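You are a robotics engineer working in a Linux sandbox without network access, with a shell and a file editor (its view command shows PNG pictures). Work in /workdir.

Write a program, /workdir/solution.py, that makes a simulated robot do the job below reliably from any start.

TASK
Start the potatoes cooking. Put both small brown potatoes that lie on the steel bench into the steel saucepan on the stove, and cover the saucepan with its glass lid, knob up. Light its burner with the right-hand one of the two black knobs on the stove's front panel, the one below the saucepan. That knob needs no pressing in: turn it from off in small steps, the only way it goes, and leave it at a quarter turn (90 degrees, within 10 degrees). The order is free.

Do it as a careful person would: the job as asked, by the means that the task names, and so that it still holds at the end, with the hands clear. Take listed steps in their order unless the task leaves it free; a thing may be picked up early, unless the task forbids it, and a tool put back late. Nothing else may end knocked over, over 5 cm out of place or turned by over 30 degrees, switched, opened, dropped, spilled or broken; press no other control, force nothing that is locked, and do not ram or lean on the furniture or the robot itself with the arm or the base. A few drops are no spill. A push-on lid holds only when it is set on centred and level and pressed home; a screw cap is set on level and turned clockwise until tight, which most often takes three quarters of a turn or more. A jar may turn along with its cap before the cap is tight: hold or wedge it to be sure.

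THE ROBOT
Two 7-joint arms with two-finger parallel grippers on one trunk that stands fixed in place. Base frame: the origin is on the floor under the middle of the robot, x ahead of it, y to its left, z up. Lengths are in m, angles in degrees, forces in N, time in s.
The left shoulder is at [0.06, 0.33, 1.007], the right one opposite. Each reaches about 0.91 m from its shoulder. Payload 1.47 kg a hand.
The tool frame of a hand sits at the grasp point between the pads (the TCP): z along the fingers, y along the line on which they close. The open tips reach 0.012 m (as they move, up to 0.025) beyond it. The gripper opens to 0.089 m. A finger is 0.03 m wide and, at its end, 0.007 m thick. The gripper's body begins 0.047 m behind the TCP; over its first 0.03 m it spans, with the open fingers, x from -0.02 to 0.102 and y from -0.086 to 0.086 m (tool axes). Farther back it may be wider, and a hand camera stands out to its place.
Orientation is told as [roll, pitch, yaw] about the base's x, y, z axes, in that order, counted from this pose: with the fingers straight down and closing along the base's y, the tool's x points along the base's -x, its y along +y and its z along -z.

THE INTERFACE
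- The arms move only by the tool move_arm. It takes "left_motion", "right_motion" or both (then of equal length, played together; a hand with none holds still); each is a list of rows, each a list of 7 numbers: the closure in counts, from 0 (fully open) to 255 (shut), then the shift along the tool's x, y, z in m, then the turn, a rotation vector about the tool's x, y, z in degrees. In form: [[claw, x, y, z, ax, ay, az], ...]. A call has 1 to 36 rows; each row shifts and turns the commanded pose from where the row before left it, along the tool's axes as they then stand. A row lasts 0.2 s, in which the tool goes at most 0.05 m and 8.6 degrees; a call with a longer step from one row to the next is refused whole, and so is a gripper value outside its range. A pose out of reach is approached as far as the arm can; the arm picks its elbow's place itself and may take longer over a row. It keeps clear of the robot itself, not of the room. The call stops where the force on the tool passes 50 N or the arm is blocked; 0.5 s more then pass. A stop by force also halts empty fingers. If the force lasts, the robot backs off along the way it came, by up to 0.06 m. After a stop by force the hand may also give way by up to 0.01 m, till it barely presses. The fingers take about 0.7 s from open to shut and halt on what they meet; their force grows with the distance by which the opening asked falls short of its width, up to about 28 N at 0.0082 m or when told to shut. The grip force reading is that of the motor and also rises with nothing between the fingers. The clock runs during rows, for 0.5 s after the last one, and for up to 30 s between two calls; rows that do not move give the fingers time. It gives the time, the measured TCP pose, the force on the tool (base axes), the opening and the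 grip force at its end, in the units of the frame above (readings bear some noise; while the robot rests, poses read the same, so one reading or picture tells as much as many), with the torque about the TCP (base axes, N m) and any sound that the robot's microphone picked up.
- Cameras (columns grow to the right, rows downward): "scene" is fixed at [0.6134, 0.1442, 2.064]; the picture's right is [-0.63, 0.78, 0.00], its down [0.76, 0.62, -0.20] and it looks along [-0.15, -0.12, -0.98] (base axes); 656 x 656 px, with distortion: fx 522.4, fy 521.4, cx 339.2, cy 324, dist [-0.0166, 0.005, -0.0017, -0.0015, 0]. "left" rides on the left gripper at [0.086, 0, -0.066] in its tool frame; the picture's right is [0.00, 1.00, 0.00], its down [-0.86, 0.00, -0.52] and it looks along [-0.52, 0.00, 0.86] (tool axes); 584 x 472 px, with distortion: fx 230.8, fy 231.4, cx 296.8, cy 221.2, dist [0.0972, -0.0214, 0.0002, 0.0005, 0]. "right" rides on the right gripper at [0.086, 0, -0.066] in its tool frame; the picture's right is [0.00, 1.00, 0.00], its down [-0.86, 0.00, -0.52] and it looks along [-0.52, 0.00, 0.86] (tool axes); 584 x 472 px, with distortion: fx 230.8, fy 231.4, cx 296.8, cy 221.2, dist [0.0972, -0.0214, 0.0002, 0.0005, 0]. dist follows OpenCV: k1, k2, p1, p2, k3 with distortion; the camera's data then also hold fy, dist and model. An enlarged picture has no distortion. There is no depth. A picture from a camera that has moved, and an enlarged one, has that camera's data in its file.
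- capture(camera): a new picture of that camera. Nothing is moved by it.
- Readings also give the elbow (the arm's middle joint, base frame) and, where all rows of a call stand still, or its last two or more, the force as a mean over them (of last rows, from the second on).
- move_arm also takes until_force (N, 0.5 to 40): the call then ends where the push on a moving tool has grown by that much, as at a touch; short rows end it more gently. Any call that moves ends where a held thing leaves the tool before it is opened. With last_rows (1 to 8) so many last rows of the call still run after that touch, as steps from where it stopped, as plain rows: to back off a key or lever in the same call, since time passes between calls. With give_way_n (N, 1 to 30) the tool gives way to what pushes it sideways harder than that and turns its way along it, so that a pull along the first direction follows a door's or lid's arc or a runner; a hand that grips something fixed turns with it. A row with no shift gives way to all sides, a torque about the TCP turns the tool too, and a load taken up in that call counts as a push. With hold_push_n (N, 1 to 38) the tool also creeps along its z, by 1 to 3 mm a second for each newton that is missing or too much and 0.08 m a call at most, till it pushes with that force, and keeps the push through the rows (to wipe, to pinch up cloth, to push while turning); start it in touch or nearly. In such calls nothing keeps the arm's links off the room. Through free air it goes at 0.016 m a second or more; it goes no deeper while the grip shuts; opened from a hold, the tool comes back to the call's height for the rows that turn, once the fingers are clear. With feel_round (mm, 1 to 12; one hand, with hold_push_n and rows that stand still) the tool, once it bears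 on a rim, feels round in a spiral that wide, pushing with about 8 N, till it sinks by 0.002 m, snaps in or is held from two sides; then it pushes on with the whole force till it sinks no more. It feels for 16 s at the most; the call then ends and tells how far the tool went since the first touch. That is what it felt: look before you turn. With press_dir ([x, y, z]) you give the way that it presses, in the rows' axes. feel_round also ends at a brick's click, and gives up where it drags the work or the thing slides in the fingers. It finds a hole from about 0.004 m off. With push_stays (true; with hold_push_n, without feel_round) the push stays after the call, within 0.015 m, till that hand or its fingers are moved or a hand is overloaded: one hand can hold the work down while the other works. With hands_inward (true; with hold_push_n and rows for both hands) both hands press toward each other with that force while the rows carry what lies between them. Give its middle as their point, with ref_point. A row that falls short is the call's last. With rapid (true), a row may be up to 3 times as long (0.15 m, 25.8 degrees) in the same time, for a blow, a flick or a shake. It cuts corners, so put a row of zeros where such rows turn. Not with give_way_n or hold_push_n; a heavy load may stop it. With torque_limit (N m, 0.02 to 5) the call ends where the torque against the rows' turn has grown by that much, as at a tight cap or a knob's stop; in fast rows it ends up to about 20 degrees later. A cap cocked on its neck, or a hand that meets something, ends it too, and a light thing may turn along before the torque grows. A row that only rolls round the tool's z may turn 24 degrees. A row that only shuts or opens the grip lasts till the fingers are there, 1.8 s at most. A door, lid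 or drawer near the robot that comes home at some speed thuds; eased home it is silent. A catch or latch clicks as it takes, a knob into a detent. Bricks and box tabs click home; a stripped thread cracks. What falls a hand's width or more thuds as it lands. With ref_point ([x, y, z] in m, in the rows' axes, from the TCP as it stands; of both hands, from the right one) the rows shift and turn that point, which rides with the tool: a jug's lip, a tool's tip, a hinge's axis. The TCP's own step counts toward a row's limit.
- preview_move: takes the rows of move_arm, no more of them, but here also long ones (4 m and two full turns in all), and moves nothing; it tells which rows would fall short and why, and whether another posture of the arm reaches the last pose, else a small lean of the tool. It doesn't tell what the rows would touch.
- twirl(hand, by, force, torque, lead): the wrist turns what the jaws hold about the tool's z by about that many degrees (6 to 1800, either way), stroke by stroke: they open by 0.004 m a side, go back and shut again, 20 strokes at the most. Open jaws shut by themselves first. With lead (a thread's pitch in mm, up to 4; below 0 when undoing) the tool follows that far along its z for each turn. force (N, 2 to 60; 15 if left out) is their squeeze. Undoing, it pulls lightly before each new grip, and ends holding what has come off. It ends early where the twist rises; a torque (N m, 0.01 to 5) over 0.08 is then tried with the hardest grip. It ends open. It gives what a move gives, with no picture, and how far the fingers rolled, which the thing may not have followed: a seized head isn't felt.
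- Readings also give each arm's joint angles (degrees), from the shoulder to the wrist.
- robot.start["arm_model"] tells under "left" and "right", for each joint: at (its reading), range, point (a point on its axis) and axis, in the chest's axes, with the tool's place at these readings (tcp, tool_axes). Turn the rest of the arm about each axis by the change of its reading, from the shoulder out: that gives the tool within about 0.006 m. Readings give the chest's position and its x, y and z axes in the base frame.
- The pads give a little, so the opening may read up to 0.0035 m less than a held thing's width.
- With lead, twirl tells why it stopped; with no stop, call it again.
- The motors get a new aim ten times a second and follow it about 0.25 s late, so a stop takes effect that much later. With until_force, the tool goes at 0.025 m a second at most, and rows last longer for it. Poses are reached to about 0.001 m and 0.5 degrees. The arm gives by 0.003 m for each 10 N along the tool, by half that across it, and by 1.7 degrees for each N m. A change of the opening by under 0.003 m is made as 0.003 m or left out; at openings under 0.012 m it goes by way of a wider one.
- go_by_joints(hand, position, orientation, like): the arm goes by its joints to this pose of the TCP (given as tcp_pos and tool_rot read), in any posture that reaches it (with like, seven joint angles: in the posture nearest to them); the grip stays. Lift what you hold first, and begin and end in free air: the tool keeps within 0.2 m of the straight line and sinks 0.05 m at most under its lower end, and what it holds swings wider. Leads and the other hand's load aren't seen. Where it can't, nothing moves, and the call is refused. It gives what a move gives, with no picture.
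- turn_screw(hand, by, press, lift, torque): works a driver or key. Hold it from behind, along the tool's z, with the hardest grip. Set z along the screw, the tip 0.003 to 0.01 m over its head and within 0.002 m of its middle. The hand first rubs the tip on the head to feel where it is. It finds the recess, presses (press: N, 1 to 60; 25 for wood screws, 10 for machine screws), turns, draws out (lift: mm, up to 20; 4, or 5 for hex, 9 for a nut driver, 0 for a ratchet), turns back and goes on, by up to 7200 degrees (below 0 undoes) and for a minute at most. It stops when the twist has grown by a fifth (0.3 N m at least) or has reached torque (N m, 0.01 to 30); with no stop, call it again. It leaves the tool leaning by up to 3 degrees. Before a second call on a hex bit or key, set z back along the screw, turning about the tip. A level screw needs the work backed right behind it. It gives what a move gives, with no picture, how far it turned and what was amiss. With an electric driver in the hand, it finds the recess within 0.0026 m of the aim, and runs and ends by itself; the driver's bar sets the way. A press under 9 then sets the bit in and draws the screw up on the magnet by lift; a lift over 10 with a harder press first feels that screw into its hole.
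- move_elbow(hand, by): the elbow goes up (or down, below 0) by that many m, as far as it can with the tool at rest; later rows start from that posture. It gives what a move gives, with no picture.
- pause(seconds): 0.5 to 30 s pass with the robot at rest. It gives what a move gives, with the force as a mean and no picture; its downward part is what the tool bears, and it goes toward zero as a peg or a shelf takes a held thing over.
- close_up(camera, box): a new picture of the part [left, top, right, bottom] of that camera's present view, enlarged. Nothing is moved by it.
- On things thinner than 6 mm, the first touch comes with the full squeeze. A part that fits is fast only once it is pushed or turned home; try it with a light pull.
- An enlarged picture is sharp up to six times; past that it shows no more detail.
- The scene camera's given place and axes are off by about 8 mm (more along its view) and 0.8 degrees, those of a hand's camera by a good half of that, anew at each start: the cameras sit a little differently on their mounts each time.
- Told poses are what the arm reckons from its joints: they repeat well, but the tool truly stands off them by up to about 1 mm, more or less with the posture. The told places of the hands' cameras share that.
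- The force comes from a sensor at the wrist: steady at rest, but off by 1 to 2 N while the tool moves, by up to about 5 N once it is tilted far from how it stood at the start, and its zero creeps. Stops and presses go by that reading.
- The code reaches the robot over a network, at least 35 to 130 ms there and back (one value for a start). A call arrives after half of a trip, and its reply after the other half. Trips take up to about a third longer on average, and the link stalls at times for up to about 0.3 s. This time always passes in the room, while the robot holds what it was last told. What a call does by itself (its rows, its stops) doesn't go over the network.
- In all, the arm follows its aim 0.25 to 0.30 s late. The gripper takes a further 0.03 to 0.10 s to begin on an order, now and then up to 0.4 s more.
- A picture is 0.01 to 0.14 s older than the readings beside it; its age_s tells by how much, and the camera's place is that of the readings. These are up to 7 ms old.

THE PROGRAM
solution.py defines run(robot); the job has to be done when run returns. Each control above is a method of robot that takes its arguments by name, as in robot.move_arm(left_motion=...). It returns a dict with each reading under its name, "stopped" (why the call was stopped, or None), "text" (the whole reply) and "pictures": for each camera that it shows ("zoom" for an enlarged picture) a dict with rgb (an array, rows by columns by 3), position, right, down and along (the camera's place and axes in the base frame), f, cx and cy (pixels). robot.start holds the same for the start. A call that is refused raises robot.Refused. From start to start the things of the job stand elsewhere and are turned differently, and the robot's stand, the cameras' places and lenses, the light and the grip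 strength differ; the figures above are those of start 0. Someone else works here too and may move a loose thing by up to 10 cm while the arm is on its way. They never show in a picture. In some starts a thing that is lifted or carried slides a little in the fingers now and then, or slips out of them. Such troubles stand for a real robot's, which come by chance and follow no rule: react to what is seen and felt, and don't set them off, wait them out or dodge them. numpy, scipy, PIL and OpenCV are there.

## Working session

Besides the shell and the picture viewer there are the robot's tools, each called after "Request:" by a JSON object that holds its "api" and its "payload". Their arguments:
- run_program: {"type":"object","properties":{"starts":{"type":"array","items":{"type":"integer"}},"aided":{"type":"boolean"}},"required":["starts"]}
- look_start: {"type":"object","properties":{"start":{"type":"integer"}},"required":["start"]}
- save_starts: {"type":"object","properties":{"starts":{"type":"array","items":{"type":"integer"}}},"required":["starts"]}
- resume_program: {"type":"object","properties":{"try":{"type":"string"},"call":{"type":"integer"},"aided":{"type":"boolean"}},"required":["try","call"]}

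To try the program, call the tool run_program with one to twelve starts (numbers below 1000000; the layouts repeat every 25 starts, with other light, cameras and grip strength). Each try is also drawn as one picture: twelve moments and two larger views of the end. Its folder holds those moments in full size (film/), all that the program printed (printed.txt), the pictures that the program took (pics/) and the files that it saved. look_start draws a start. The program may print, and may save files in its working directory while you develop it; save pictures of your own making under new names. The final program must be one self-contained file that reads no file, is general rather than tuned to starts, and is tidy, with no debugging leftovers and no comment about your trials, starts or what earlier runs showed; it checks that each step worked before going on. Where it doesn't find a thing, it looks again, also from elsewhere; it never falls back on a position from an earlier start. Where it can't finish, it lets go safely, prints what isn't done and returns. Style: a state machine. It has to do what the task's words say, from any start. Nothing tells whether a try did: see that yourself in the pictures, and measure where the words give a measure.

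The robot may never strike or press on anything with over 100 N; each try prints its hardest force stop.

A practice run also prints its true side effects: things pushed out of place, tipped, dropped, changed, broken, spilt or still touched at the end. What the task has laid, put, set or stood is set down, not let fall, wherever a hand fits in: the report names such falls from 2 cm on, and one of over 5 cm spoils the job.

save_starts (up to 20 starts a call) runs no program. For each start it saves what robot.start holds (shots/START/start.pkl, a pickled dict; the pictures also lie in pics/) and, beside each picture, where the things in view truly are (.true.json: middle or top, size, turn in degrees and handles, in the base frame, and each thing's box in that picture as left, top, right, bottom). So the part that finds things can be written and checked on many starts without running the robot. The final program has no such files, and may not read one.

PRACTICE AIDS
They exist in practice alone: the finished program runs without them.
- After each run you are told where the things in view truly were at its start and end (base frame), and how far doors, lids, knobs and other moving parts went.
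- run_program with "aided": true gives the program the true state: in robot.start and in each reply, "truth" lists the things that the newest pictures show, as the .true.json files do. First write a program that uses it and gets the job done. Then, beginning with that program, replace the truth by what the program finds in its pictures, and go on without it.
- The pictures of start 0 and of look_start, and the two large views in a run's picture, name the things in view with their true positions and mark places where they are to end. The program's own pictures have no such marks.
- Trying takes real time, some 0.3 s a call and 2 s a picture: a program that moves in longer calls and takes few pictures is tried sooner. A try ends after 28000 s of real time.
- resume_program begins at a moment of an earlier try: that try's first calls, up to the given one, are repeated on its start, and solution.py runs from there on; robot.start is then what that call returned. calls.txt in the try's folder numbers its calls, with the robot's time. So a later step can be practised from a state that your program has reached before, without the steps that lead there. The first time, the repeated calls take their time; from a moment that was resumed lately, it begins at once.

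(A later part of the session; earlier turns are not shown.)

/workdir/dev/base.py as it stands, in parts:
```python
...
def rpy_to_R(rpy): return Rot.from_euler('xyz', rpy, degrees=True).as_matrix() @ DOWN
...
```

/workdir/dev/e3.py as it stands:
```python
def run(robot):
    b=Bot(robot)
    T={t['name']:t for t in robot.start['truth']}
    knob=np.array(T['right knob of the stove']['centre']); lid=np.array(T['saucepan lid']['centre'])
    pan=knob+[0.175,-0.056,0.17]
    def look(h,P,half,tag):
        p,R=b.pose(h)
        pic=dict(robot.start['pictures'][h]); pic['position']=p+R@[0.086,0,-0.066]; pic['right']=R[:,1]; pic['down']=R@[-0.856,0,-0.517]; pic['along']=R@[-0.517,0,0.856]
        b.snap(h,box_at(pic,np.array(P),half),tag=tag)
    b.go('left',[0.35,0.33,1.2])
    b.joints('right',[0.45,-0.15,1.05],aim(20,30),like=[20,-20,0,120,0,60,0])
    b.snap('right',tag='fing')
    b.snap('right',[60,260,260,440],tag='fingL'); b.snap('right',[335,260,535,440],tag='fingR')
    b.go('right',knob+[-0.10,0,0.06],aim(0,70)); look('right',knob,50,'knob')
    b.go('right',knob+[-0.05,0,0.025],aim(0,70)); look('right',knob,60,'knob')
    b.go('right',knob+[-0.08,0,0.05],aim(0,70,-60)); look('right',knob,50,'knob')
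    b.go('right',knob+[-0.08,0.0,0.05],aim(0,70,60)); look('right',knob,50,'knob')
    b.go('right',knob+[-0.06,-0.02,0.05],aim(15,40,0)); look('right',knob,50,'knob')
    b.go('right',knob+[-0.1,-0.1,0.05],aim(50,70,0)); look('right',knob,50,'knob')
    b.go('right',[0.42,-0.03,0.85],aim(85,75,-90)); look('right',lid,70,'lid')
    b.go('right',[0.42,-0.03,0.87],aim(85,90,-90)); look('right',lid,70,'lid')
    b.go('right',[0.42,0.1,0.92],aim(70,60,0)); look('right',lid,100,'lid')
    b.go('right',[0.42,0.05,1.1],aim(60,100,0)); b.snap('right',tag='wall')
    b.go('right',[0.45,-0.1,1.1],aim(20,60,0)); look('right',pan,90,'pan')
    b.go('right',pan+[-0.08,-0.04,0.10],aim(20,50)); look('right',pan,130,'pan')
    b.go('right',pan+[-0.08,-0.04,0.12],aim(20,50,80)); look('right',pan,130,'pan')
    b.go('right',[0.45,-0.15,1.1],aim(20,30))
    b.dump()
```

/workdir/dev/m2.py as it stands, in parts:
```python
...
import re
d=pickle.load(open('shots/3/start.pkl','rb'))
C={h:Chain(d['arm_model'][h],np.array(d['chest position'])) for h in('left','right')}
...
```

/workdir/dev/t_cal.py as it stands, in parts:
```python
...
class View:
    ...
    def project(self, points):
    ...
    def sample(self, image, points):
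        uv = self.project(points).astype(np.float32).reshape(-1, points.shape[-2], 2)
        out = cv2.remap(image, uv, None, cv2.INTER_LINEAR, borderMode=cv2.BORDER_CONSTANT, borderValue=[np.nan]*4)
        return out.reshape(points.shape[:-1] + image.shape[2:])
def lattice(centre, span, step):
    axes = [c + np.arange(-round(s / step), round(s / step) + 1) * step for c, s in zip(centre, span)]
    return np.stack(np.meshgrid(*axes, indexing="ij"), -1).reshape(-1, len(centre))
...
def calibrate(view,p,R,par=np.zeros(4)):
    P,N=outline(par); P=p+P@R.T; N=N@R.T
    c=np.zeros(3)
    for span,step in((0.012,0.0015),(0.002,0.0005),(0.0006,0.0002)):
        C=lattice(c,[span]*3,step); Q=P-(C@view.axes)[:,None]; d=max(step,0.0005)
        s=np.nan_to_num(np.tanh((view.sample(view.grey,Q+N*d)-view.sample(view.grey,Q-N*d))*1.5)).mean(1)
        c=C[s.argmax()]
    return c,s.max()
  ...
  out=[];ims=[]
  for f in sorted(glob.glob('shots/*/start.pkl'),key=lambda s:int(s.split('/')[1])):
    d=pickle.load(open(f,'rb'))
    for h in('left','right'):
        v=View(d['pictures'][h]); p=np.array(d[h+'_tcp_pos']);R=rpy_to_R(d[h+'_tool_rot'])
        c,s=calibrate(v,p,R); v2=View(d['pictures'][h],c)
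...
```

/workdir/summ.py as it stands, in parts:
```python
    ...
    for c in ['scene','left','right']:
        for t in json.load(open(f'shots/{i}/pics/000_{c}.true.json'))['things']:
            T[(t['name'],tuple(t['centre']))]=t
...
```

View /workdir/v/a.png

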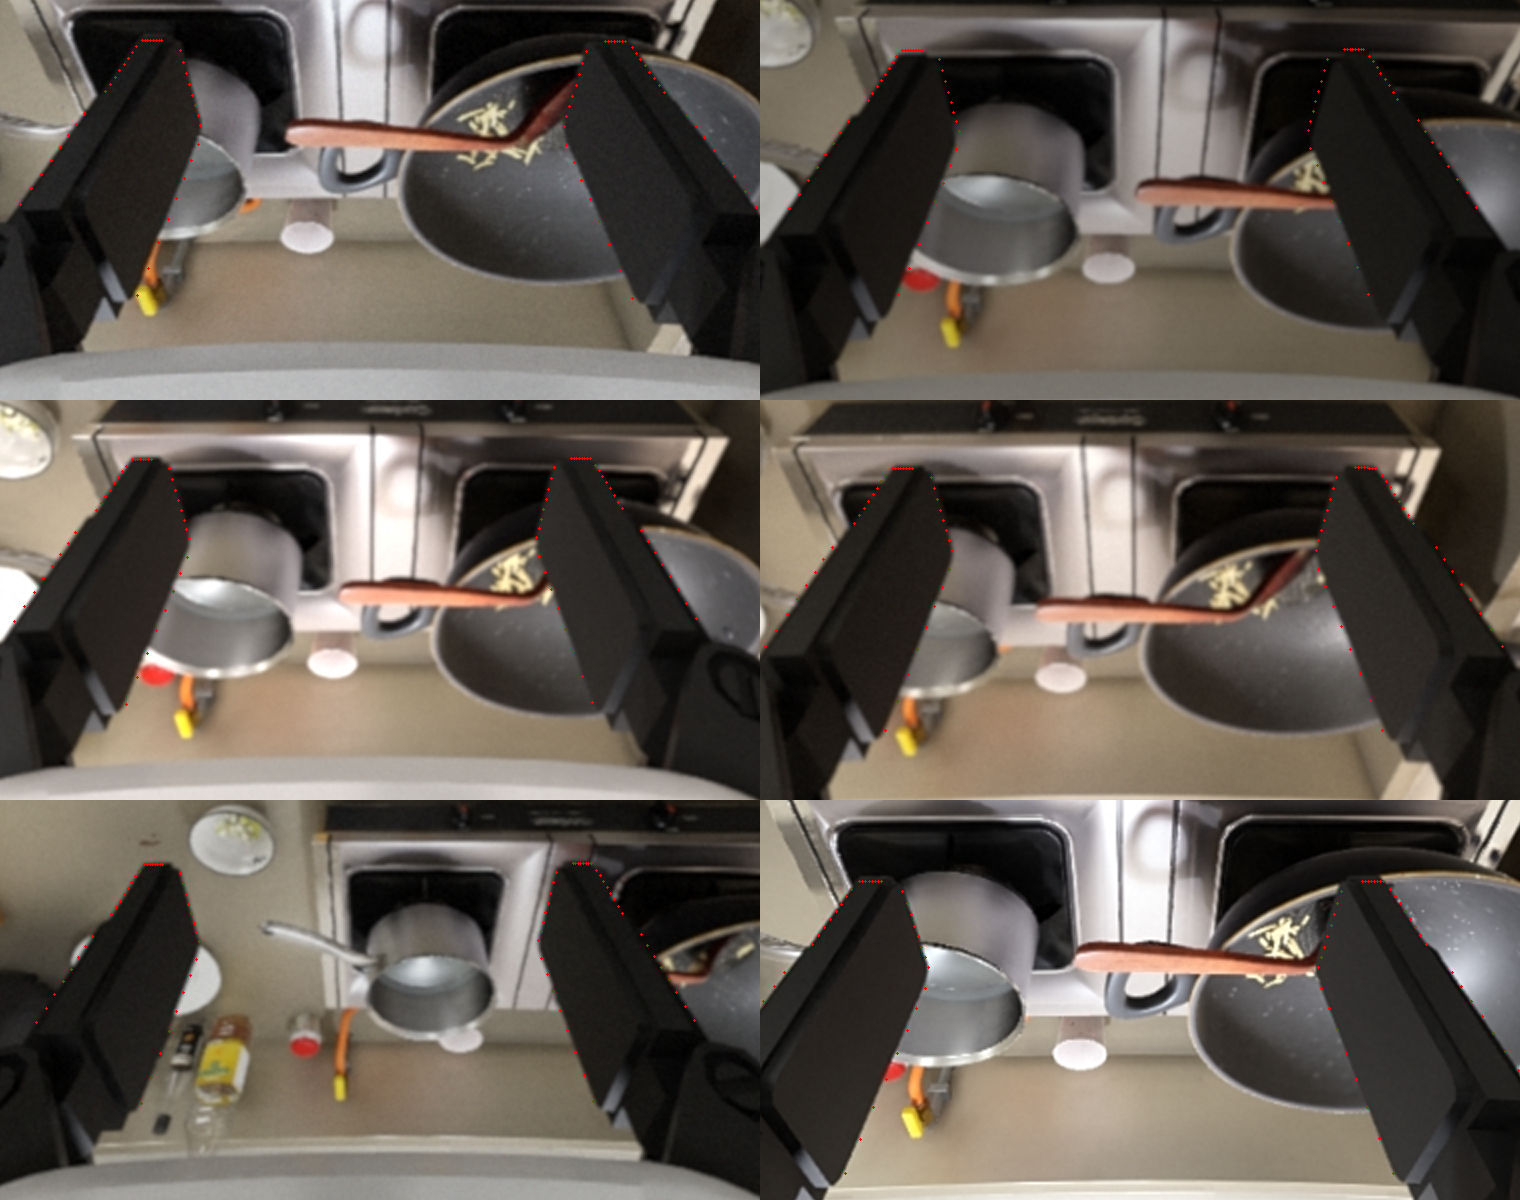

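```bash
cd /workdir; cat > dev/t_cal2.py <<'E'
__name__='x'
exec(open('dev/t_cal.py').read())
from scipy.optimize import least_squares
# model: each edge = two end points with free offsets
def outline2(m):
    E=[((0.016,0.0514+m[0],-0.003),(0.016,0.0514+m[0],0.009),(0,1,0)),
       ((0.016,0.0525+m[1],-0.024),(0.016,0.0525+m[1],-0.008),(0,1,0)),
       ((-0.011,0.0444,0.0122+m[2]),(0.011,0.0444,0.0122+m[2]),(0,0,1)),
       ((-0.0147+m[3],0.0444,-0.021),(-0.0147+m[3],0.0444,0.008),(-2,0,0)),
       ((0.016,0.0475,0.011+m[4]),(0.016,0.0505,0.011+m[4]),(0,0,1))]
    P=np.vstack([np.linspace(a,b,8)*(1,s,1) for a,b,n in E for s in(-1,1)])
    N=np.vstack([np.tile(n,(8,1))*(1,s,1) for a,b,n in E for s in(-1,1)])
    return P,N
data=[]
for f in sorted(glob.glob('shots/*/start.pkl'),key=lambda s:int(s.split('/')[1])):
    d=pickle.load(open(f,'rb'))
    for h in('left','right'):
        v=View(d['pictures'][h]); p=np.array(d[h+'_tcp_pos']);R=rpy_to_R(d[h+'_tool_rot'])
        c,s=calibrate(v,p,R); v2=View(d['pictures'][h],c)
        P,N=outline2(np.zeros(5)); P=p+P@R.T;N=N@R.T
        ts=np.arange(-0.002,0.00201,0.0001)
        lin=cv2.GaussianBlur(v.rgb.mean(2,dtype=np.float32),(0,0),0.5)
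        I=v2.sample(lin,P+ts[:,None,None]*N); G=I[4:]-I[:-4]
        k=G.argmax(0); ok=(I[-1]-I[0]>45)&(I[0]<70)
        Q=P+ts[2:-2][k][:,None]*N
        uv=v2.project(Q)
        # ray in camera axes
        data.append((f,h,d['pictures'][h],p,R,c,uv,ok))
def setcam(v,x):
    import copy; w=copy.copy(v); w.origin=v.origin+x[:3]@v.axes; w.axes=Rot.from_rotvec(x[3:]).as_matrix().T@v.axes; return w
views=[View(d[2]) for d in data]
def resid(i,x,m):
    f,h,pic,p,R,c,uv,ok=data[i]; v=setcam(views[i],x)
    P,N=outline2(m); a=v.project(p+P@R.T); Pg=a.reshape(10,8,2); t=Pg[:,-1]-Pg[:,0]; t/=np.linalg.norm(t,axis=1,keepdims=True)
    n=np.repeat(t[:,::-1]*[1,-1],8,0)
    return np.r_[(((uv-a)*n).sum(1)*ok)/0.5,x[:3]/0.003,x[3:]/0.005]
m=np.zeros(5); Xs=[np.r_[d[5],0,0,0] for d in data]
for it in range(6):
    A=np.zeros((5,5));b=np.zeros(5)
    for i in range(len(data)):
        s=least_squares(lambda x:resid(i,x,m),Xs[i],loss='soft_l1',x_scale=0.003); Xs[i]=s.x
        r=resid(i,s.x,m); w=1/np.sqrt(np.sqrt(1+r*r)); w[-6:]=1
        Jx=np.array([(resid(i,s.x+1e-6*e,m)-r)/1e-6 for e in np.eye(6)]).T*w[:,None]
        Jm=np.array([(resid(i,s.x,m+1e-6*e)-r)/1e-6 for e in np.eye(5)]).T*w[:,None]
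        Pj=np.eye(len(r))-Jx@np.linalg.pinv(Jx); A+=Jm.T@Pj@Jm; b+=Jm.T@Pj@(r*w)
    A+=np.eye(5)/0.0004**2; b+=m/0.0004**2
    m-=np.linalg.solve(A,b); X_=np.array(Xs)
    print(m*1000,X_.mean(0)*1000,X_.std(0)*1000,np.median(np.abs(r)))
for i,d in enumerate(data):
    if d[0]=='shots/3/start.pkl': print(d[1],Xs[i]*1000)
# check against potato truth
import collections
err=collections.defaultdict(list)
for i,d in enumerate(data):
    T=[t for t in json.load(open(d[0].replace('start.pkl',f'pics/000_{d[1]}.true.json')))['things'] if t['name']=='new potato']
    for t in T:
      c=np.array(t['centre'])
      for name,x in (('none',np.zeros(6)),('trans',np.r_[d[5],0,0,0]),('six',Xs[i])):
        v=setcam(views[i],x); G=lattice(c,[0.05,0.05,0],0.001).reshape(101,101,3)
        im=v.sample(v.rgb.astype(np.float32),G)
        if np.isnan(im).any(): continue
        s=np.log((im[...,0]+5)/(im[...,2]+5)); s-=np.median(s); mk=(s>0.3)&(im[...,0]>0.75*np.median(im[45:56,45:56,0]))
        if 1000<mk.sum()<2200: err[name].append(G[mk].mean(0)[:2]-c[:2])
for k,e in err.items(): e=np.array(e)*1000; print(k,len(e),e.mean(0),e.std(0))
E
time python3 dev/t_cal2.py
```

```text
[ 0.5067  0.4204 -0.7019  1.0093  0.228 ] [ 0.1245 -0.8513  0.9633 -2.3158  3.0671 -0.8168] [1.9373 2.5637 4.0636 7.0417 9.8302 6.4004] 0.3815533561630897
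[ 0.5909  0.4799 -0.7584  1.2008  0.3385] [ 0.2086 -0.966  -0.0101 -0.3834  2.5623 -0.319 ] [1.9333 2.6088 4.1072 6.4867 9.0926 5.6528] 0.3667357488336689
[ 0.6059  0.4878 -0.769   1.241   0.36  ] [ 0.2223 -0.9972 -0.1267  0.161   2.4919 -0.2066] [1.9387 2.6217 4.1146 6.5173 8.9218 5.4853] 0.39452417104437204
[ 0.609   0.489  -0.7712  1.2503  0.3648] [ 0.2252 -0.9976 -0.1493  0.3143  2.4785 -0.1788] [1.9398 2.6251 4.116  6.5364 8.8834 5.4448] 0.3933739578942487
[ 0.6097  0.4892 -0.7717  1.2526  0.3659] [ 0.2258 -0.9967 -0.1543  0.3562  2.4757 -0.1719] [1.9399 2.626  4.1163 6.5423 8.8743 5.4346] 0.3913902015633131
[ 0.6099  0.4892 -0.7718  1.2532  0.3662] [ 0.226  -0.9964 -0.1555  0.3675  2.4751 -0.1701] [1.94   2.6262 4.1164 6.5439 8.8721 5.432 ] 0.3904309868364747
left [-0.2289 -1.3164 -4.348   6.3988 -0.9097 -6.3784]
right [ 0.0161 -4.5413  5.8846 -7.199  -0.8598 -5.584 ]
none 114 [-0.0229 -3.0525] [4.2176 4.5791]
trans 114 [-0.552  -2.1829] [3.1129 2.8103]
six 114 [-1.0602 -1.1682] [4.3351 4.3921]
real	0m27.509s
user	0m24.162s
sys	0m4.007s
```

```bash
cd /workdir; cat > dev/t_pot.py <<'E'
__name__='x'
exec(open('dev/t_cal.py').read())
ims=[]
for i,cam in [(4,'right'),(4,'scene'),(29,'left'),(6,'right'),(31,'scene'),(7,'right'),(10,'scene'),(35,'right')]:
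    d=pickle.load(open(f'shots/{i}/start.pkl','rb')); v=View(d['pictures'][cam])
    G=lattice([0.48,-0.1,0.796],[0.3,0.65,0],0.003).reshape(201,-1,3)[::-1,::-1]
    im=np.nan_to_num(v.sample(cv2.GaussianBlur(v.rgb.astype(np.float32),(0,0),0.7),G))
    warm=np.log((im[...,0]+8)/(im[...,2]+8)); red=np.log((im[...,0]+8)/(im[...,1]+8))
    cm=lambda a:cv2.applyColorMap(np.clip(a*255,0,255).astype(np.uint8),cv2.COLORMAP_JET)[...,::-1]
    ims.append(np.hstack([im.astype(np.uint8),cm(warm/1.4),cm(red/0.6),cm((im[...,0]-im[...,2])/160)]))
Image.fromarray(np.vstack(ims)).save('v/a.png')
E
python3 dev/t_pot.py
```

```text
(no output)
```

View /workdir/v/a.png

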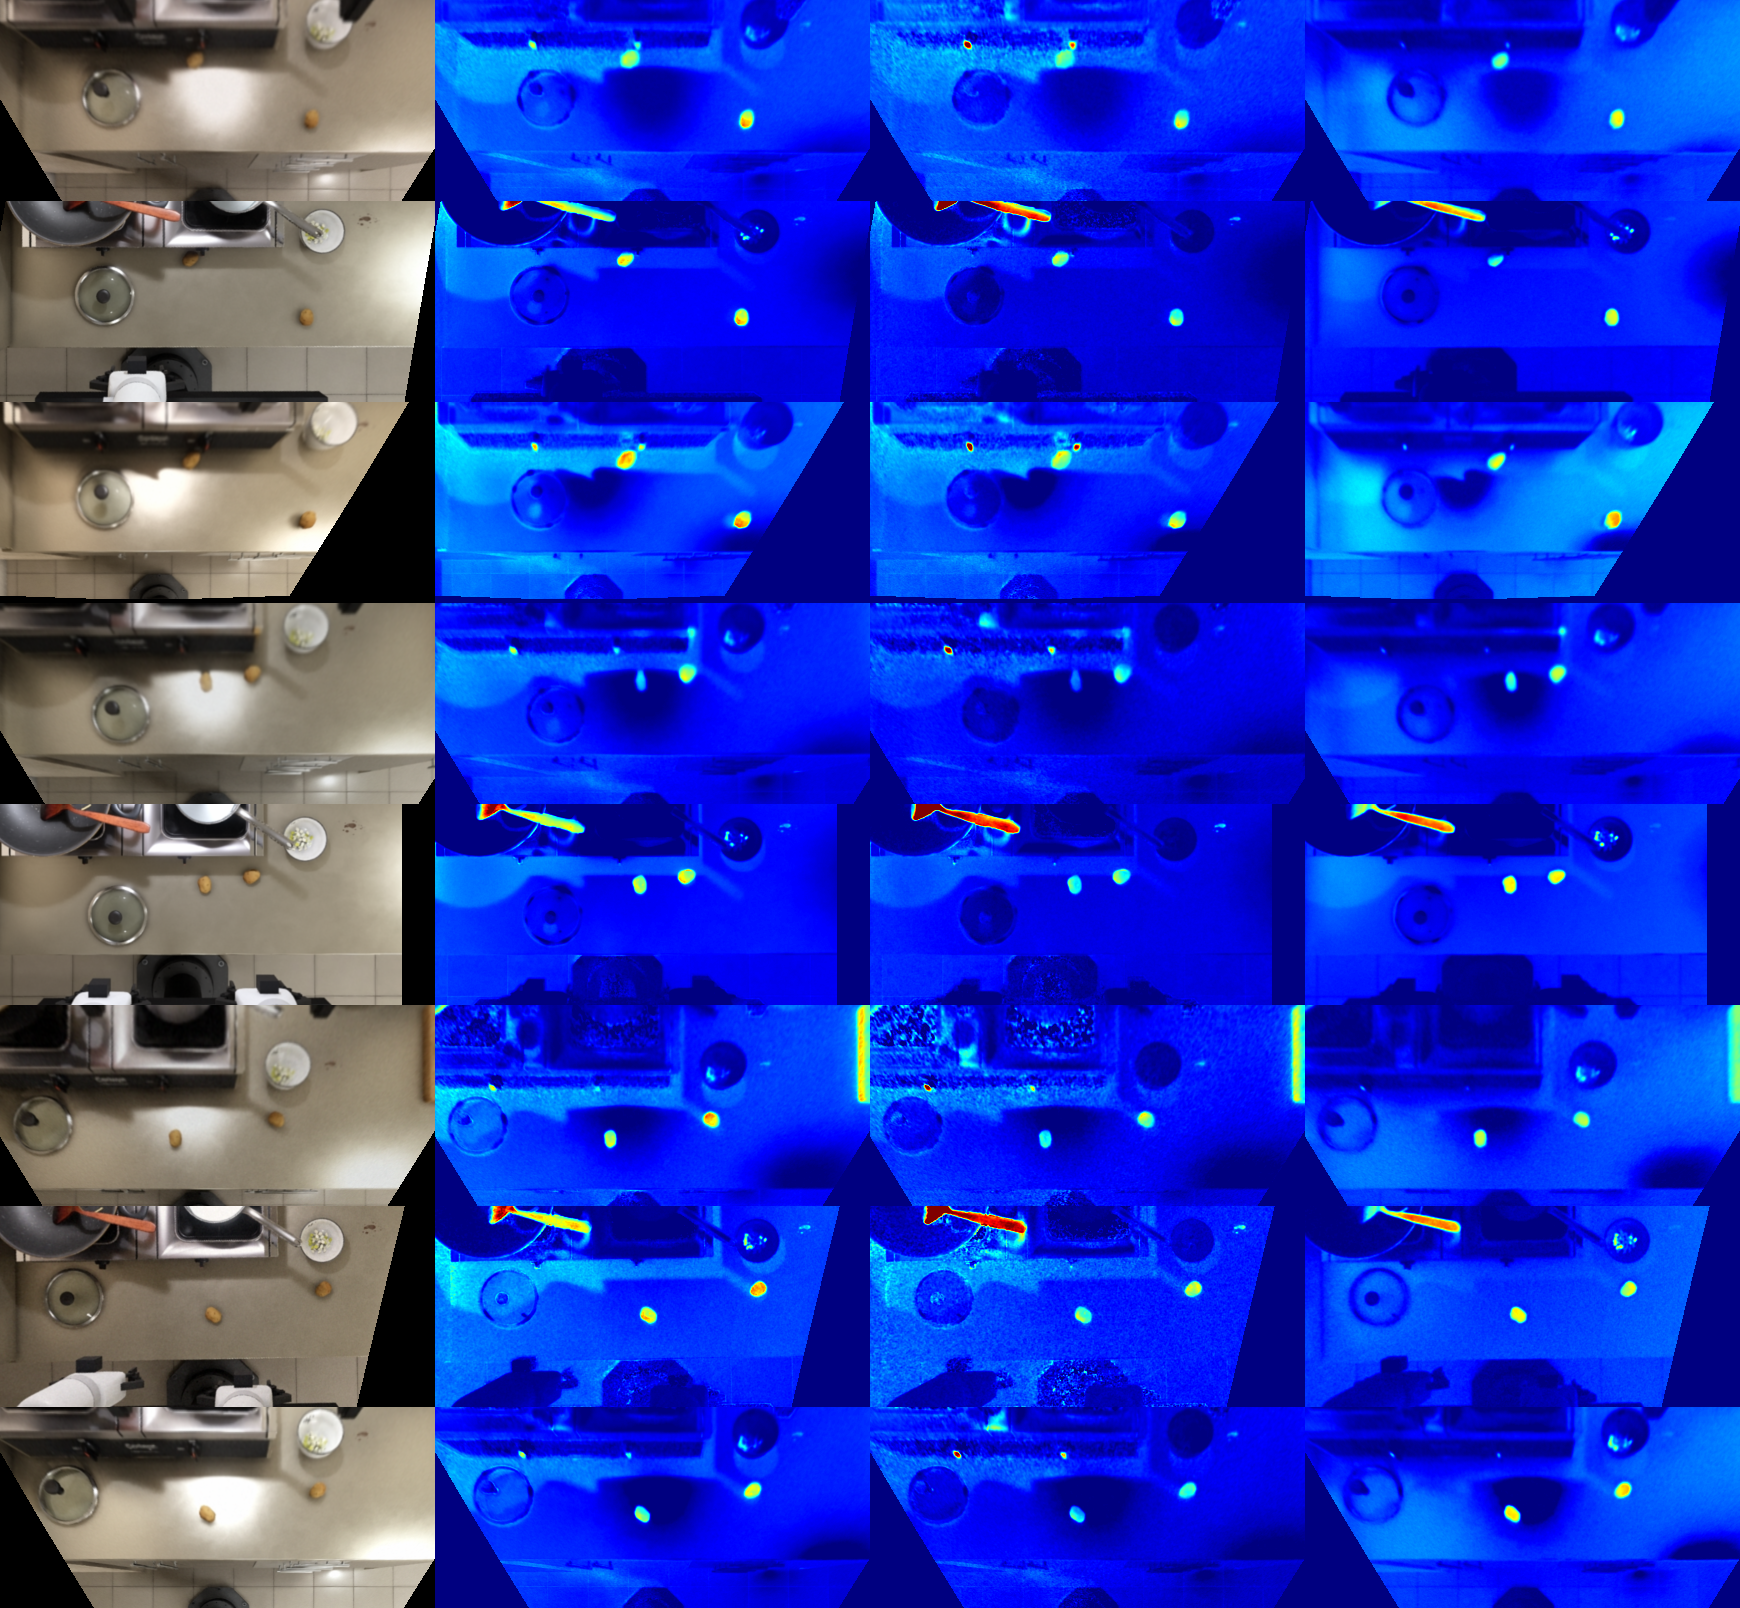

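```bash
mkdir -p /workdir/src && cd /workdir && cat > src/a_head.py <<'E'
"""Start the potatoes cooking: both potatoes into the saucepan, the lid on, the burner lit.

The right hand moves the potatoes and turns the knob, the left hand moves the lid. All places
come from the cameras. Moves are tried first on a model of the arm and the kitchen.
Lengths are in m, angles in degrees, places in the base frame.
"""
from collections import Counter, namedtuple
from itertools import product

import cv2
import numpy as np
from scipy.spatial.transform import Rotation

UP = np.array([0.0, 0.0, 1.0])
BENCH = 0.78                                    # height of the bench top

POTATO_HALF = np.array([0.0255, 0.020, 0.016])  # half its length, width and height

PAN_RIM = BENCH + 0.2295                        # height of the rim, the pan being on its burner
PAN_FLOOR = BENCH + 0.142
PAN_RADIUS = 0.0885
PAN_INSIDE = 0.081
PAN_HANDLE = 0.26                               # from the pan's middle to the handle's end

LID_RADIUS = 0.089
LID_RIM = 0.008                                 # heights over the lid's lowest edge
LID_GLASS = 0.025
LID_HEAD = 0.0515                               # the widest part of its knob
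LID_HEAD_RADIUS = 0.020

KNOB_AXIS = BENCH + 0.052
KNOB_MARK = 0.0113                              # from the axis to the middle of the red mark
KNOB_BAR = 0.017                                # from the mark back to the knob's skirt
KNOB_PANEL = 0.025                              # from the mark back to the panel
KNOB_GOAL = 90.0

BOWL_RIM = BENCH + 0.059
BOWL_RADIUS = 0.064


class Trouble(Exception):
    """A step did not work; the state machine decides whether to try again."""


# ---------------------------------------------------------------- geometry

def turn(axes, *angles):
    return Rotation.from_euler(axes, np.squeeze(angles), degrees=True).as_matrix()


def hand_axes(heading, tilt, roll=0.0):
    """Tool axes whose fingers lean from straight down toward the heading, the camera on top."""
    return turn("ZY", heading, -tilt) @ np.diag([1.0, -1.0, -1.0]) @ turn("z", roll)


def level(heading):
    return turn("z", heading)[:, 0]


def heading_of(vector):
    return np.degrees(np.arctan2(vector[1], vector[0]))


def apart(a, b):
    """Distance as seen from above."""
    return np.hypot(a[..., 0] - b[..., 0], a[..., 1] - b[..., 1])


def at_height(place, height):
    return np.array([place[0], place[1], height])


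def lattice(middle, span, step):
    """Points about a middle, out to the span along each axis, as an array (nx, ny, nz, 3)."""
    counts = [round(reach / step) for reach in span]
    lines = [c + step * np.arange(-n, n + 1) for c, n in zip(middle, counts)]
    return np.stack(np.meshgrid(*lines, indexing="ij"), -1)


def grid_search(score, middle, stages):
    """Maximise score(places, step) over ever finer lattices; give the place and its score."""
    for span, step in stages:
        places = lattice(middle, span, step).reshape(-1, 3)
        values = score(places, step)
        middle = places[values.argmax()]
    return middle, values.max()


E
cat > src/b_vision.py <<'E'
# ---------------------------------------------------------------- vision

CIRCLE = np.array([level(angle) for angle in range(0, 360, 6)])
Potato = namedtuple("Potato", "place heading area contrast")


class View:
    """A picture with its camera; shift corrects the camera's place, along its own axes."""

    def __init__(self, picture, shift=(0.0, 0.0, 0.0)):
        self.rgb = cv2.GaussianBlur(picture["rgb"].astype(np.float32), (0, 0), 0.7)
        self.grey = np.log(self.rgb.mean(2) + 12)
        self.axes = np.array([picture["right"], picture["down"], picture["along"]], float)
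        self.origin = np.array(picture["position"]) + np.array(shift) @ self.axes
        self.focal = np.array([picture["f"], picture.get("fy", picture["f"])])
        self.middle = np.array([picture["cx"], picture["cy"]])
        self.dist = np.array(picture.get("dist", np.zeros(5)), float)

    def project(self, points):
        local = (points - self.origin) @ self.axes.T
        depth = np.maximum(local[..., 2], 1e-3)
        x, y = local[..., 0] / depth, local[..., 1] / depth
        k1, k2, p1, p2, k3 = self.dist
        r2 = np.minimum(x * x + y * y, 4.0)
        gain = 1 + r2 * (k1 + r2 * (k2 + r2 * k3))
        bent = [x * gain + 2 * p1 * x * y + p2 * (r2 + 2 * x * x),
                y * gain + 2 * p2 * x * y + p1 * (r2 + 2 * y * y)]
        return np.stack(bent, -1) * self.focal + self.middle

    def sample(self, image, points):
        """The image's values where an array (rows, columns, 3) of points appears; NaN outside."""
        pixels = np.clip(self.project(points), -9, 9999).astype(np.float32)
        return cv2.remap(image, pixels, None, cv2.INTER_LINEAR, borderValue=[np.nan] * 4)

    def brighter(self, points, offsets):
        """By how much the picture is brighter at points + offsets than at points - offsets."""
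        step = self.sample(self.grey, points + offsets) - self.sample(self.grey, points - offsets)
        return np.nan_to_num(step)

    def rays(self, pixels):
        flat = ((np.array(pixels, float) - self.middle) / self.focal).reshape(-1, 1, 2)
        flat = cv2.undistortPoints(flat, np.eye(3), self.dist).reshape(-1, 2)
        return np.c_[flat, np.ones(len(flat))] @ self.axes

    def on_plane(self, pixels, point, normal):
        rays = self.rays(pixels)
        return self.origin + rays * ((point - self.origin) @ normal / (rays @ normal))[:, None]


def camera_shift(views, poses):
    """How far a hand's camera sits off its told place, from the outline of its open fingers."""
    edges = [((0.016, 0.0520, -0.003), (0.016, 0.0520, 0.009), (0, 1, 0)),
             ((0.016, 0.0530, -0.024), (0.016, 0.0530, -0.008), (0, 1, 0)),
             ((-0.011, 0.0444, 0.0114), (0.011, 0.0444, 0.0114), (0, 0, 1)),
             ((-0.0135, 0.0444, -0.021), (-0.0135, 0.0444, 0.008), (-2, 0, 0)),
             ((0.016, 0.0475, 0.0114), (0.016, 0.0505, 0.0114), (0, 0, 1))]
    sides = [(1, 1, 1), (1, -1, 1)]
    outline = np.vstack([np.linspace(a, b, 8) * side for a, b, _ in edges for side in sides])
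    outward = np.vstack([np.tile(n, (8, 1)) * side for _, _, n in edges for side in sides])

    def score(shifts, step):
        steps = [view.brighter(place + outline @ axes.T - (shifts @ view.axes)[:, None],
                               outward @ axes.T * max(step, 0.0005))
                 for view, (place, axes) in zip(views, poses)]
        return np.tanh(1.5 * np.array(steps)).mean((0, 2))

    stages = [([0.0135] * 3, 0.0015), ([0.002] * 3, 0.0005), ([0.0006] * 3, 0.0002)]
    return grid_search(score, np.zeros(3), stages)[0]


def rim_score(views, places, radius, step):
    """How well level circles about the places follow edges, of either sign, in the views."""
    gap = max(0.7 * step, 0.0008)
    points = places[:, None] + radius * CIRCLE
    across = [np.tanh(4 * abs(view.brighter(points, gap * CIRCLE))) for view in views]
    along = [np.tanh(4 * abs(view.brighter(points, gap * np.cross(UP, CIRCLE)))) for view in views]
    return (np.array(across) - np.array(along)).mean((0, 2))


def disc_score(views, places, radius, step):
    """How much darker than their surroundings level discs about the places are."""
    gap = max(step, 0.001)
    points = places[:, None] + radius * CIRCLE[::2]
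    return np.mean([np.tanh(2 * view.brighter(points, gap * CIRCLE[::2])) for view in views], (0, 2))


def find_pan(views, near, span):
    """The middle of the saucepan's rim, and how clearly it shows."""
    stages = [((*span, 0), 0.005), ((0.006, 0.006, 0), 0.0015), ((0.002, 0.002, 0), 0.0005)]
    return grid_search(lambda places, step: rim_score(views, places, PAN_RADIUS, step),
                       at_height(near, PAN_RIM), stages)


def find_handle(views, pan):
    """The level direction in which the saucepan's handle stands out."""
    ways = np.array([level(angle) for angle in range(360)])
    sideways = np.cross(UP, ways)[:, None]
    spine = pan - 0.005 * UP + ways[:, None] * np.linspace(0.13, 0.24, 20)[:, None]
    score = 0
    for view in views:
        flanks = [abs(view.brighter(spine + side * 0.011 * sideways, 0.005 * sideways))
                  - abs(view.brighter(spine + side * 0.011 * sideways, 0.005 * ways[:, None]))
                  for side in (-1, 1)]
        score = score + np.tanh(4 * np.array(flanks)).mean(2).min(0)
    return ways[score.argmax()]


def find_bowl(views, near, span):
    """The middle of the white bowl's rim, or None."""
    def score(places, step):
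        inside = places[:, None] + 0.05 * CIRCLE[::4]
        white = [np.nan_to_num(view.sample(view.grey, inside) - np.median(view.grey))
                 for view in views]
        return (rim_score(views, places, BOWL_RADIUS, step)
                + 0.3 * np.tanh(3 * np.array(white)).mean((0, 2)))

    place, value = grid_search(score, at_height(near, BOWL_RIM), [((*span, 0), 0.005)])
    return place if value > 0.3 else None


def find_lid(views, near, span):
    """The middle of the lid's knob, which is a dark disc over a ring, and how clearly it shows."""
    def score(places, step):
        ring = rim_score(views, places - (LID_HEAD - LID_RIM) * UP, LID_RADIUS, step)
        return disc_score(views, places, LID_HEAD_RADIUS, step) + ring

    stages = [((*span, 0), 0.005), ((0.006, 0.006, 0), 0.0015), ((0.002, 0.002, 0), 0.0005)]
    return grid_search(score, near, stages)


def find_potatoes(view, near, span):
    """Potato-sized yellow-brown blobs on the level of near, the clearest first."""
    step = 0.002
    grid = lattice(near, (*span, 0), step)[:, :, 0]
    rgb = view.sample(view.rgb, grid)
    unseen = np.isnan(rgb[..., 0])
    rgb = np.nan_to_num(rgb)
    warmth = cv2.GaussianBlur(np.log((rgb[..., 0] + 30) / (rgb[..., 2] + 30)), (0, 0), 0.8)
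    disc = cv2.getStructuringElement(cv2.MORPH_ELLIPSE, (33, 33))
    lifted = cv2.morphologyEx(warmth, cv2.MORPH_TOPHAT, disc)
    count, patches = cv2.connectedComponents((lifted > 0.15).astype(np.uint8))
    found = []
    for patch in range(1, count):
        inside = patches == patch
        if inside.sum() * step ** 2 < 0.0007:
            continue
        peak = np.percentile(lifted[inside], 90)
        blob = (inside & (lifted > 0.55 * peak)).astype(np.uint8)
        blob = cv2.morphologyEx(blob, cv2.MORPH_OPEN, np.ones((5, 5), np.uint8))
        red, green, blue = np.log(rgb[inside].mean(0) + 8)
        if red - green > 0.52 * (red - blue) or red - green < 0.12 * (red - blue):
            continue
        pieces, labels = cv2.connectedComponents(blob)
        for piece in range(1, pieces):
            mask = labels == piece
            cut_off = unseen[cv2.dilate(mask.astype(np.uint8), None) > 0].any()
            if not cut_off:
                found += shape_potatoes(view, grid[mask], step, peak)
    return sorted(found, key=lambda potato: -potato.contrast)


def shape_potatoes(view, points, step, contrast):
    """Read a blob as one potato, as two that touch, or as none."""
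    place = points.mean(0)
    slant = (place - view.origin)[:2] / (view.origin[2] - place[2])
    spread = np.cov(points[:, :2].T) - np.outer(slant, slant) * POTATO_HALF[2] ** 2 / 4
    moments, ways = np.linalg.eigh(spread)
    width, length = 4 * np.sqrt(np.maximum(moments, 1e-9))
    area = np.pi / 4 * width * length
    if width < 0.022 or length < 0.034 or width > 0.062 or length > 0.125:
        return []
    if length < 0.070:
        return [Potato(place, heading_of(ways[:, 1]), area, contrast)]
    ahead = (points - place)[:, :2] @ ways[:, 1] > 0
    halves = [shape_potatoes(view, half, step, contrast) for half in (points[ahead], points[~ahead])]
    return halves[0] + halves[1] if all(halves) else []


def red_marks(view):
    """Pixels of the small red marks on black in a view, each as an array (n, 2)."""
    red, green, blue = np.moveaxis(view.rgb, 2, 0)
    redness = (red - green) - np.maximum(green - blue, 0)
    count, labels = cv2.connectedComponents(((redness > 14) & (red > 1.45 * green)).astype(np.uint8))
    marks = []
    for label in range(1, count):
        inside = labels == label
        around = cv2.dilate(inside.astype(np.uint8), None, iterations=5) > 0
        if inside.sum() >= 3 and np.median(green[around & ~inside]) < 75:
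            rows, columns = np.nonzero(inside & (redness > 0.4 * redness[inside].max()))
            marks.append(np.c_[columns, rows])
    return marks


E
cat > dev/t_vis.py <<'E'
exec(open('src/a_head.py').read()); exec(open('src/b_vision.py').read())
import pickle,glob,json,time
np.set_printoptions(precision=1, suppress=True, linewidth=200)
DOWN=np.diag([-1.,1,-1])
for f in sorted(glob.glob('shots/*/start.pkl'),key=lambda s:int(s.split('/')[1])):
    d=pickle.load(open(f,'rb')); t0=time.time()
    V={}
    for h in('left','right'):
        pose=(np.array(d[h+'_tcp_pos']),turn('xyz',*d[h+'_tool_rot'])@DOWN)
        V[h]=View(d['pictures'][h],camera_shift([View(d['pictures'][h])],[pose]))
    V['scene']=View(d['pictures']['scene'])
    T={}
    for c in V:
        for t in json.load(open(f.replace('start.pkl',f'pics/000_{c}.true.json')))['things']: T[(t['name'],tuple(t['centre']))]=t
    g=lambda n:[np.array(k[1]) for k in T if k[0]==n]
    knob=g('right knob of the stove')[0]; tp=knob+[0.175,-0.056,0]
    hv=[V['left'],V['right']]
    pan,s=find_pan(hv,[0.72,-0.05],(0.2,0.3))
    hd=heading_of(find_handle(hv,pan))
    bowl=find_bowl(hv,[0.55,-0.35],(0.2,0.25))
    lid,s2=find_lid(hv,np.array([0.43,0.2,BENCH+LID_HEAD]),(0.22,0.42))
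    out=f"{f.split('/')[1]:>2} pan {(pan-tp)[:2]*1000} {s:.2f} hd {hd:.0f} bowl {None if bowl is None else (bowl-knob-[0.055,-0.35,0])[:2]*1000} lid {(lid-g('saucepan lid')[0])[:2]*1000} {s2:.2f} |"
    for c in V:
        ps=find_potatoes(V[c],np.array([0.45,-0.12,0.796]),(0.27,0.55)); out+=' '+c[0]+':'
        for p in ps:
            e=min(((apart(p.place,np.array(k[1])),T[k]['yaw']) for k in T if k[0]=='new potato'))
            out+=f" {e[0]*1000:.0f}/{(p.heading-e[1]+90)%180-90:.0f}/{p.contrast:.1f}" if e[0]<0.04 else f" FALSE{(p.place-knob)[:2]*100}{p.contrast:.1f}"
    print(out,f'{time.time()-t0:.1f}s')
E
python3 dev/t_vis.py
```

```text
 0 pan [ 3.5 -2. ] 0.19 hd -18 bowl [0. 0.] lid [-1. -6.] 0.51 | l: 3/-8/0.6 4/-6/0.5 r: 5/-16/0.6 1/-2/0.6 s: 8/-12/0.6 6/-15/0.5 3.6s
 1 pan [4.5 1.5] 0.14 hd -20 bowl [ 0. -5.] lid [-5.  5.] 0.32 | l: 6/8/0.6 5/-18/0.6 r: 3/-13/0.6 2/-6/0.6 s: 11/-8/0.6 11/-12/0.5 3.1s
 2 pan [-10.   -7.5] 0.16 hd -123 bowl [ 0. -5.] lid [-1.5 -6. ] 0.51 | l: 4/-9/0.5 r: 2/-12/0.6 5/-17/0.5 s: 18/-13/0.6 15/-68/0.5 FALSE[18.5 32.4]0.3 3.0s
 3 pan [-6.5 -4.5] 0.17 hd -40 bowl [-10.   0.] lid [-4.  -3.5] 0.51 | l: 8/-8/0.5 7/-12/0.5 r: 10/-12/0.6 9/-10/0.5 s: FALSE[-11.4 -41.8]0.6 FALSE[-17.2  -8.2]0.5 FALSE[-4.1 22.1]0.2 3.0s
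 4 pan [-6. -7.] 0.16 hd -128 bowl [-5. -5.] lid [ 0.5 -2.5] 0.37 | l: 2/-19/0.6 4/-19/0.5 r: 9/-11/0.6 9/-27/0.5 s: 8/-15/0.6 3/-37/0.6 FALSE[-0.8 27.1]0.2 3.3s
 5 pan [ -52.5 -286.5] 0.22 hd -2 bowl [-5.  5.] lid [-6.  -2.5] 0.31 | l: 4/-3/0.6 3/-14/0.5 r: 8/-3/0.6 5/-5/0.5 s: 15/-9/0.7 13/-15/0.5 3.0s
 6 pan [-3.  -3.5] 0.16 hd -43 bowl [-5.  0.] lid [-2.  -1.5] 0.47 | l: 2/-18/0.5 6/-8/0.5 r: 6/4/0.4 2/-12/0.4 s: 22/-14/0.6 23/-7/0.6 3.1s
 7 pan [-6.5 -1.5] 0.17 hd -9 bowl [-10.  10.] lid [-3.5  0.5] 0.64 | l: 10/8/0.7 5/-15/0.6 r: 10/3/0.6 8/-8/0.6 s: 14/-3/0.7 10/-15/0.6 3.1s
 8 pan [-4.   1.5] 0.23 hd -126 bowl [-5.  5.] lid [-4.   0.5] 0.59 | l: 5/-14/0.6 6/-17/0.6 r: 6/-3/0.6 7/-18/0.5 s: 6/-6/0.6 8/-16/0.6 FALSE[0.1 2.8]0.2 FALSE[-3.8 11.1]0.2 3.2s
 9 pan [-5.  -1.5] 0.19 hd -128 bowl [-5.  0.] lid [-1.5 -1. ] 0.43 | l: 5/-12/0.6 r: 6/-13/0.6 3/2/0.5 s: 12/2/0.6 15/-12/0.6 FALSE[18.4 31.1]0.3 2.9s
10 pan [-1.  -3.5] 0.26 hd -125 bowl [0. 0.] lid [ -3.  -11.5] 0.51 | l: 3/-21/0.6 4/-3/0.5 r: 5/-17/0.6 6/-9/0.5 s: 11/-1/0.6 16/-11/0.6 3.2s
11 pan [ 4.  -4.5] 0.17 hd -38 bowl [0. 0.] lid [ 1.5 -3. ] 0.58 | l: 4/8/0.6 3/-13/0.5 r: 3/1/0.5 3/-7/0.5 s: 18/-4/0.6 20/-18/0.6 FALSE[-0.2 25. ]0.2 3.4s
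12 pan [-7. -2.] 0.19 hd -16 bowl [-5. -5.] lid [-5.  -3.5] 0.38 | l: 9/-16/0.6 5/-13/0.5 r: 6/-8/0.6 5/-6/0.5 s: 31/-5/0.6 37/-6/0.5 FALSE[  2.7 -19.8]0.2 FALSE[  7.4 -20.2]0.2 FALSE[-3.4  3.6]0.2 3.4s
13 pan [-1.5  0. ] 0.17 hd -18 bowl [-5.  0.] lid [-4. -2.] 0.61 | l: 2/-11/0.6 3/-13/0.6 r: 5/-2/0.6 5/-16/0.6 s: 19/-9/0.6 19/-9/0.5 3.2s
14 pan [-3.  -2.5] 0.20 hd -128 bowl [-5.  0.] lid [-1. -5.] 0.59 | l: 5/-14/0.6 4/-10/0.5 r: 5/-18/0.6 4/-12/0.5 s: 22/-6/0.6 22/-11/0.5 3.5s
25 pan [ 2. -1.] 0.26 hd -20 bowl [0. 0.] lid [-6. -4.] 0.38 | l: 0/-6/0.6 4/-7/0.5 r: 1/-5/0.6 4/-15/0.6 s: 21/-10/0.6 21/-12/0.5 3.2s
26 pan [-1.   2.5] 0.14 hd -45 bowl [-5.  5.] lid [-2. -3.] 0.41 | l: 6/6/0.6 6/-21/0.6 r: 5/-15/0.6 5/-6/0.5 s: 14/-10/0.6 15/-11/0.5 3.2s
27 pan [ -69. -207.] 0.15 hd -15 bowl [-10.   0.] lid [-2. -5.] 0.60 | l: 6/-10/0.5 r: 6/-8/0.6 1/-18/0.5 s: 10/-7/0.6 14/-20/0.6 3.4s
28 pan [ 4.5 -2. ] 0.21 hd -16 bowl [0. 5.] lid [2.5 1. ] 0.36 | l: 3/-16/0.5 6/-8/0.5 r: 6/-14/0.5 3/-9/0.5 s: 9/-4/0.6 10/-18/0.5 3.1s
29 pan [ -88.5 -193. ] 0.13 hd 9 bowl [0. 0.] lid [-6.5 -4. ] 0.45 | l: 4/-19/0.6 3/-23/0.5 r: 5/-10/0.6 8/-19/0.6 s: 15/-2/0.6 12/-49/0.6 FALSE[  5.3 -42.4]0.2 3.2s
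30 pan [ 2. -2.] 0.21 hd -19 bowl [-5.  0.] lid [-3.5  0. ] 0.33 | l: 7/-3/0.6 5/-12/0.5 r: 3/-5/0.6 4/-8/0.5 s: 29/-9/0.7 28/-11/0.5 3.1s
31 pan [-5.   0.5] 0.17 hd -125 bowl [-5.  5.] lid [-3.  -0.5] 0.53 | l: 3/-14/0.5 5/-10/0.5 r: 5/8/0.5 3/-14/0.5 s: 5/-9/0.5 6/-7/0.5 4.0s
32 pan [-4. -0.] 0.16 hd -43 bowl [0. 5.] lid [ 1.5 -2.5] 0.53 | l: 1/4/0.6 2/-16/0.6 r: 7/3/0.6 5/-8/0.6 s: 22/-5/0.7 17/-11/0.5 FALSE[18.5 33.5]0.3 4.1s
33 pan [-8.5  0.5] 0.17 hd -19 bowl [-5.  0.] lid [-5. -2.] 0.39 | l: 8/-12/0.6 10/-19/0.5 r: 1/-3/0.6 2/-21/0.5 s: 14/-7/0.6 14/-13/0.5 FALSE[ 12.7 -22. ]0.2 3.2s
34 pan [-4.   3.5] 0.17 hd -125 bowl [-5.  5.] lid [-4.5 -3.5] 0.42 | l: 3/-14/0.6 r: 2/-14/0.6 1/1/0.5 s: 20/-3/0.6 19/-17/0.5 FALSE[-26.2   5.6]0.2 3.4s
35 pan [-10.5   0.5] 0.21 hd -15 bowl [-15.  10.] lid [-6.  -1.5] 0.62 | l: 10/-22/0.6 13/-6/0.5 r: 9/-18/0.6 10/-7/0.5 s: 17/1/0.6 20/-13/0.6 3.3s
36 pan [-11.   -3.5] 0.17 hd -14 bowl [-5.  0.] lid [-5.5 -4.5] 0.53 | l: 9/7/0.6 8/-12/0.5 r: 5/0/0.5 1/-9/0.5 s: 22/-4/0.6 18/-14/0.6 FALSE[-0.4 25.1]0.2 FALSE[ 0.3 20. ]0.2 3.3s
37 pan [ 1.5 -2.5] 0.17 hd -23 bowl [0. 0.] lid [-1.5  3. ] 0.33 | l: 2/-14/0.6 2/-13/0.6 r: 5/-5/0.6 5/-4/0.5 s: 5/-4/0.6 2/-8/0.5 3.2s
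38 pan [-5.  0.] 0.17 hd -17 bowl [-5.  0.] lid [-5.5 -2. ] 0.64 | l: 6/-14/0.6 4/-16/0.6 r: 6/-4/0.6 5/-13/0.6 s: 13/-8/0.6 14/-12/0.6 FALSE[-1.5 26.3]0.2 3.0s
39 pan [-2. -4.] 0.18 hd -19 bowl [ 0. -5.] lid [-2. -9.] 0.45 | l: 9/-18/0.6 8/-7/0.5 r: 5/-17/0.6 5/-14/0.5 s: 16/-7/0.5 27/-4/0.5 3.0s
```

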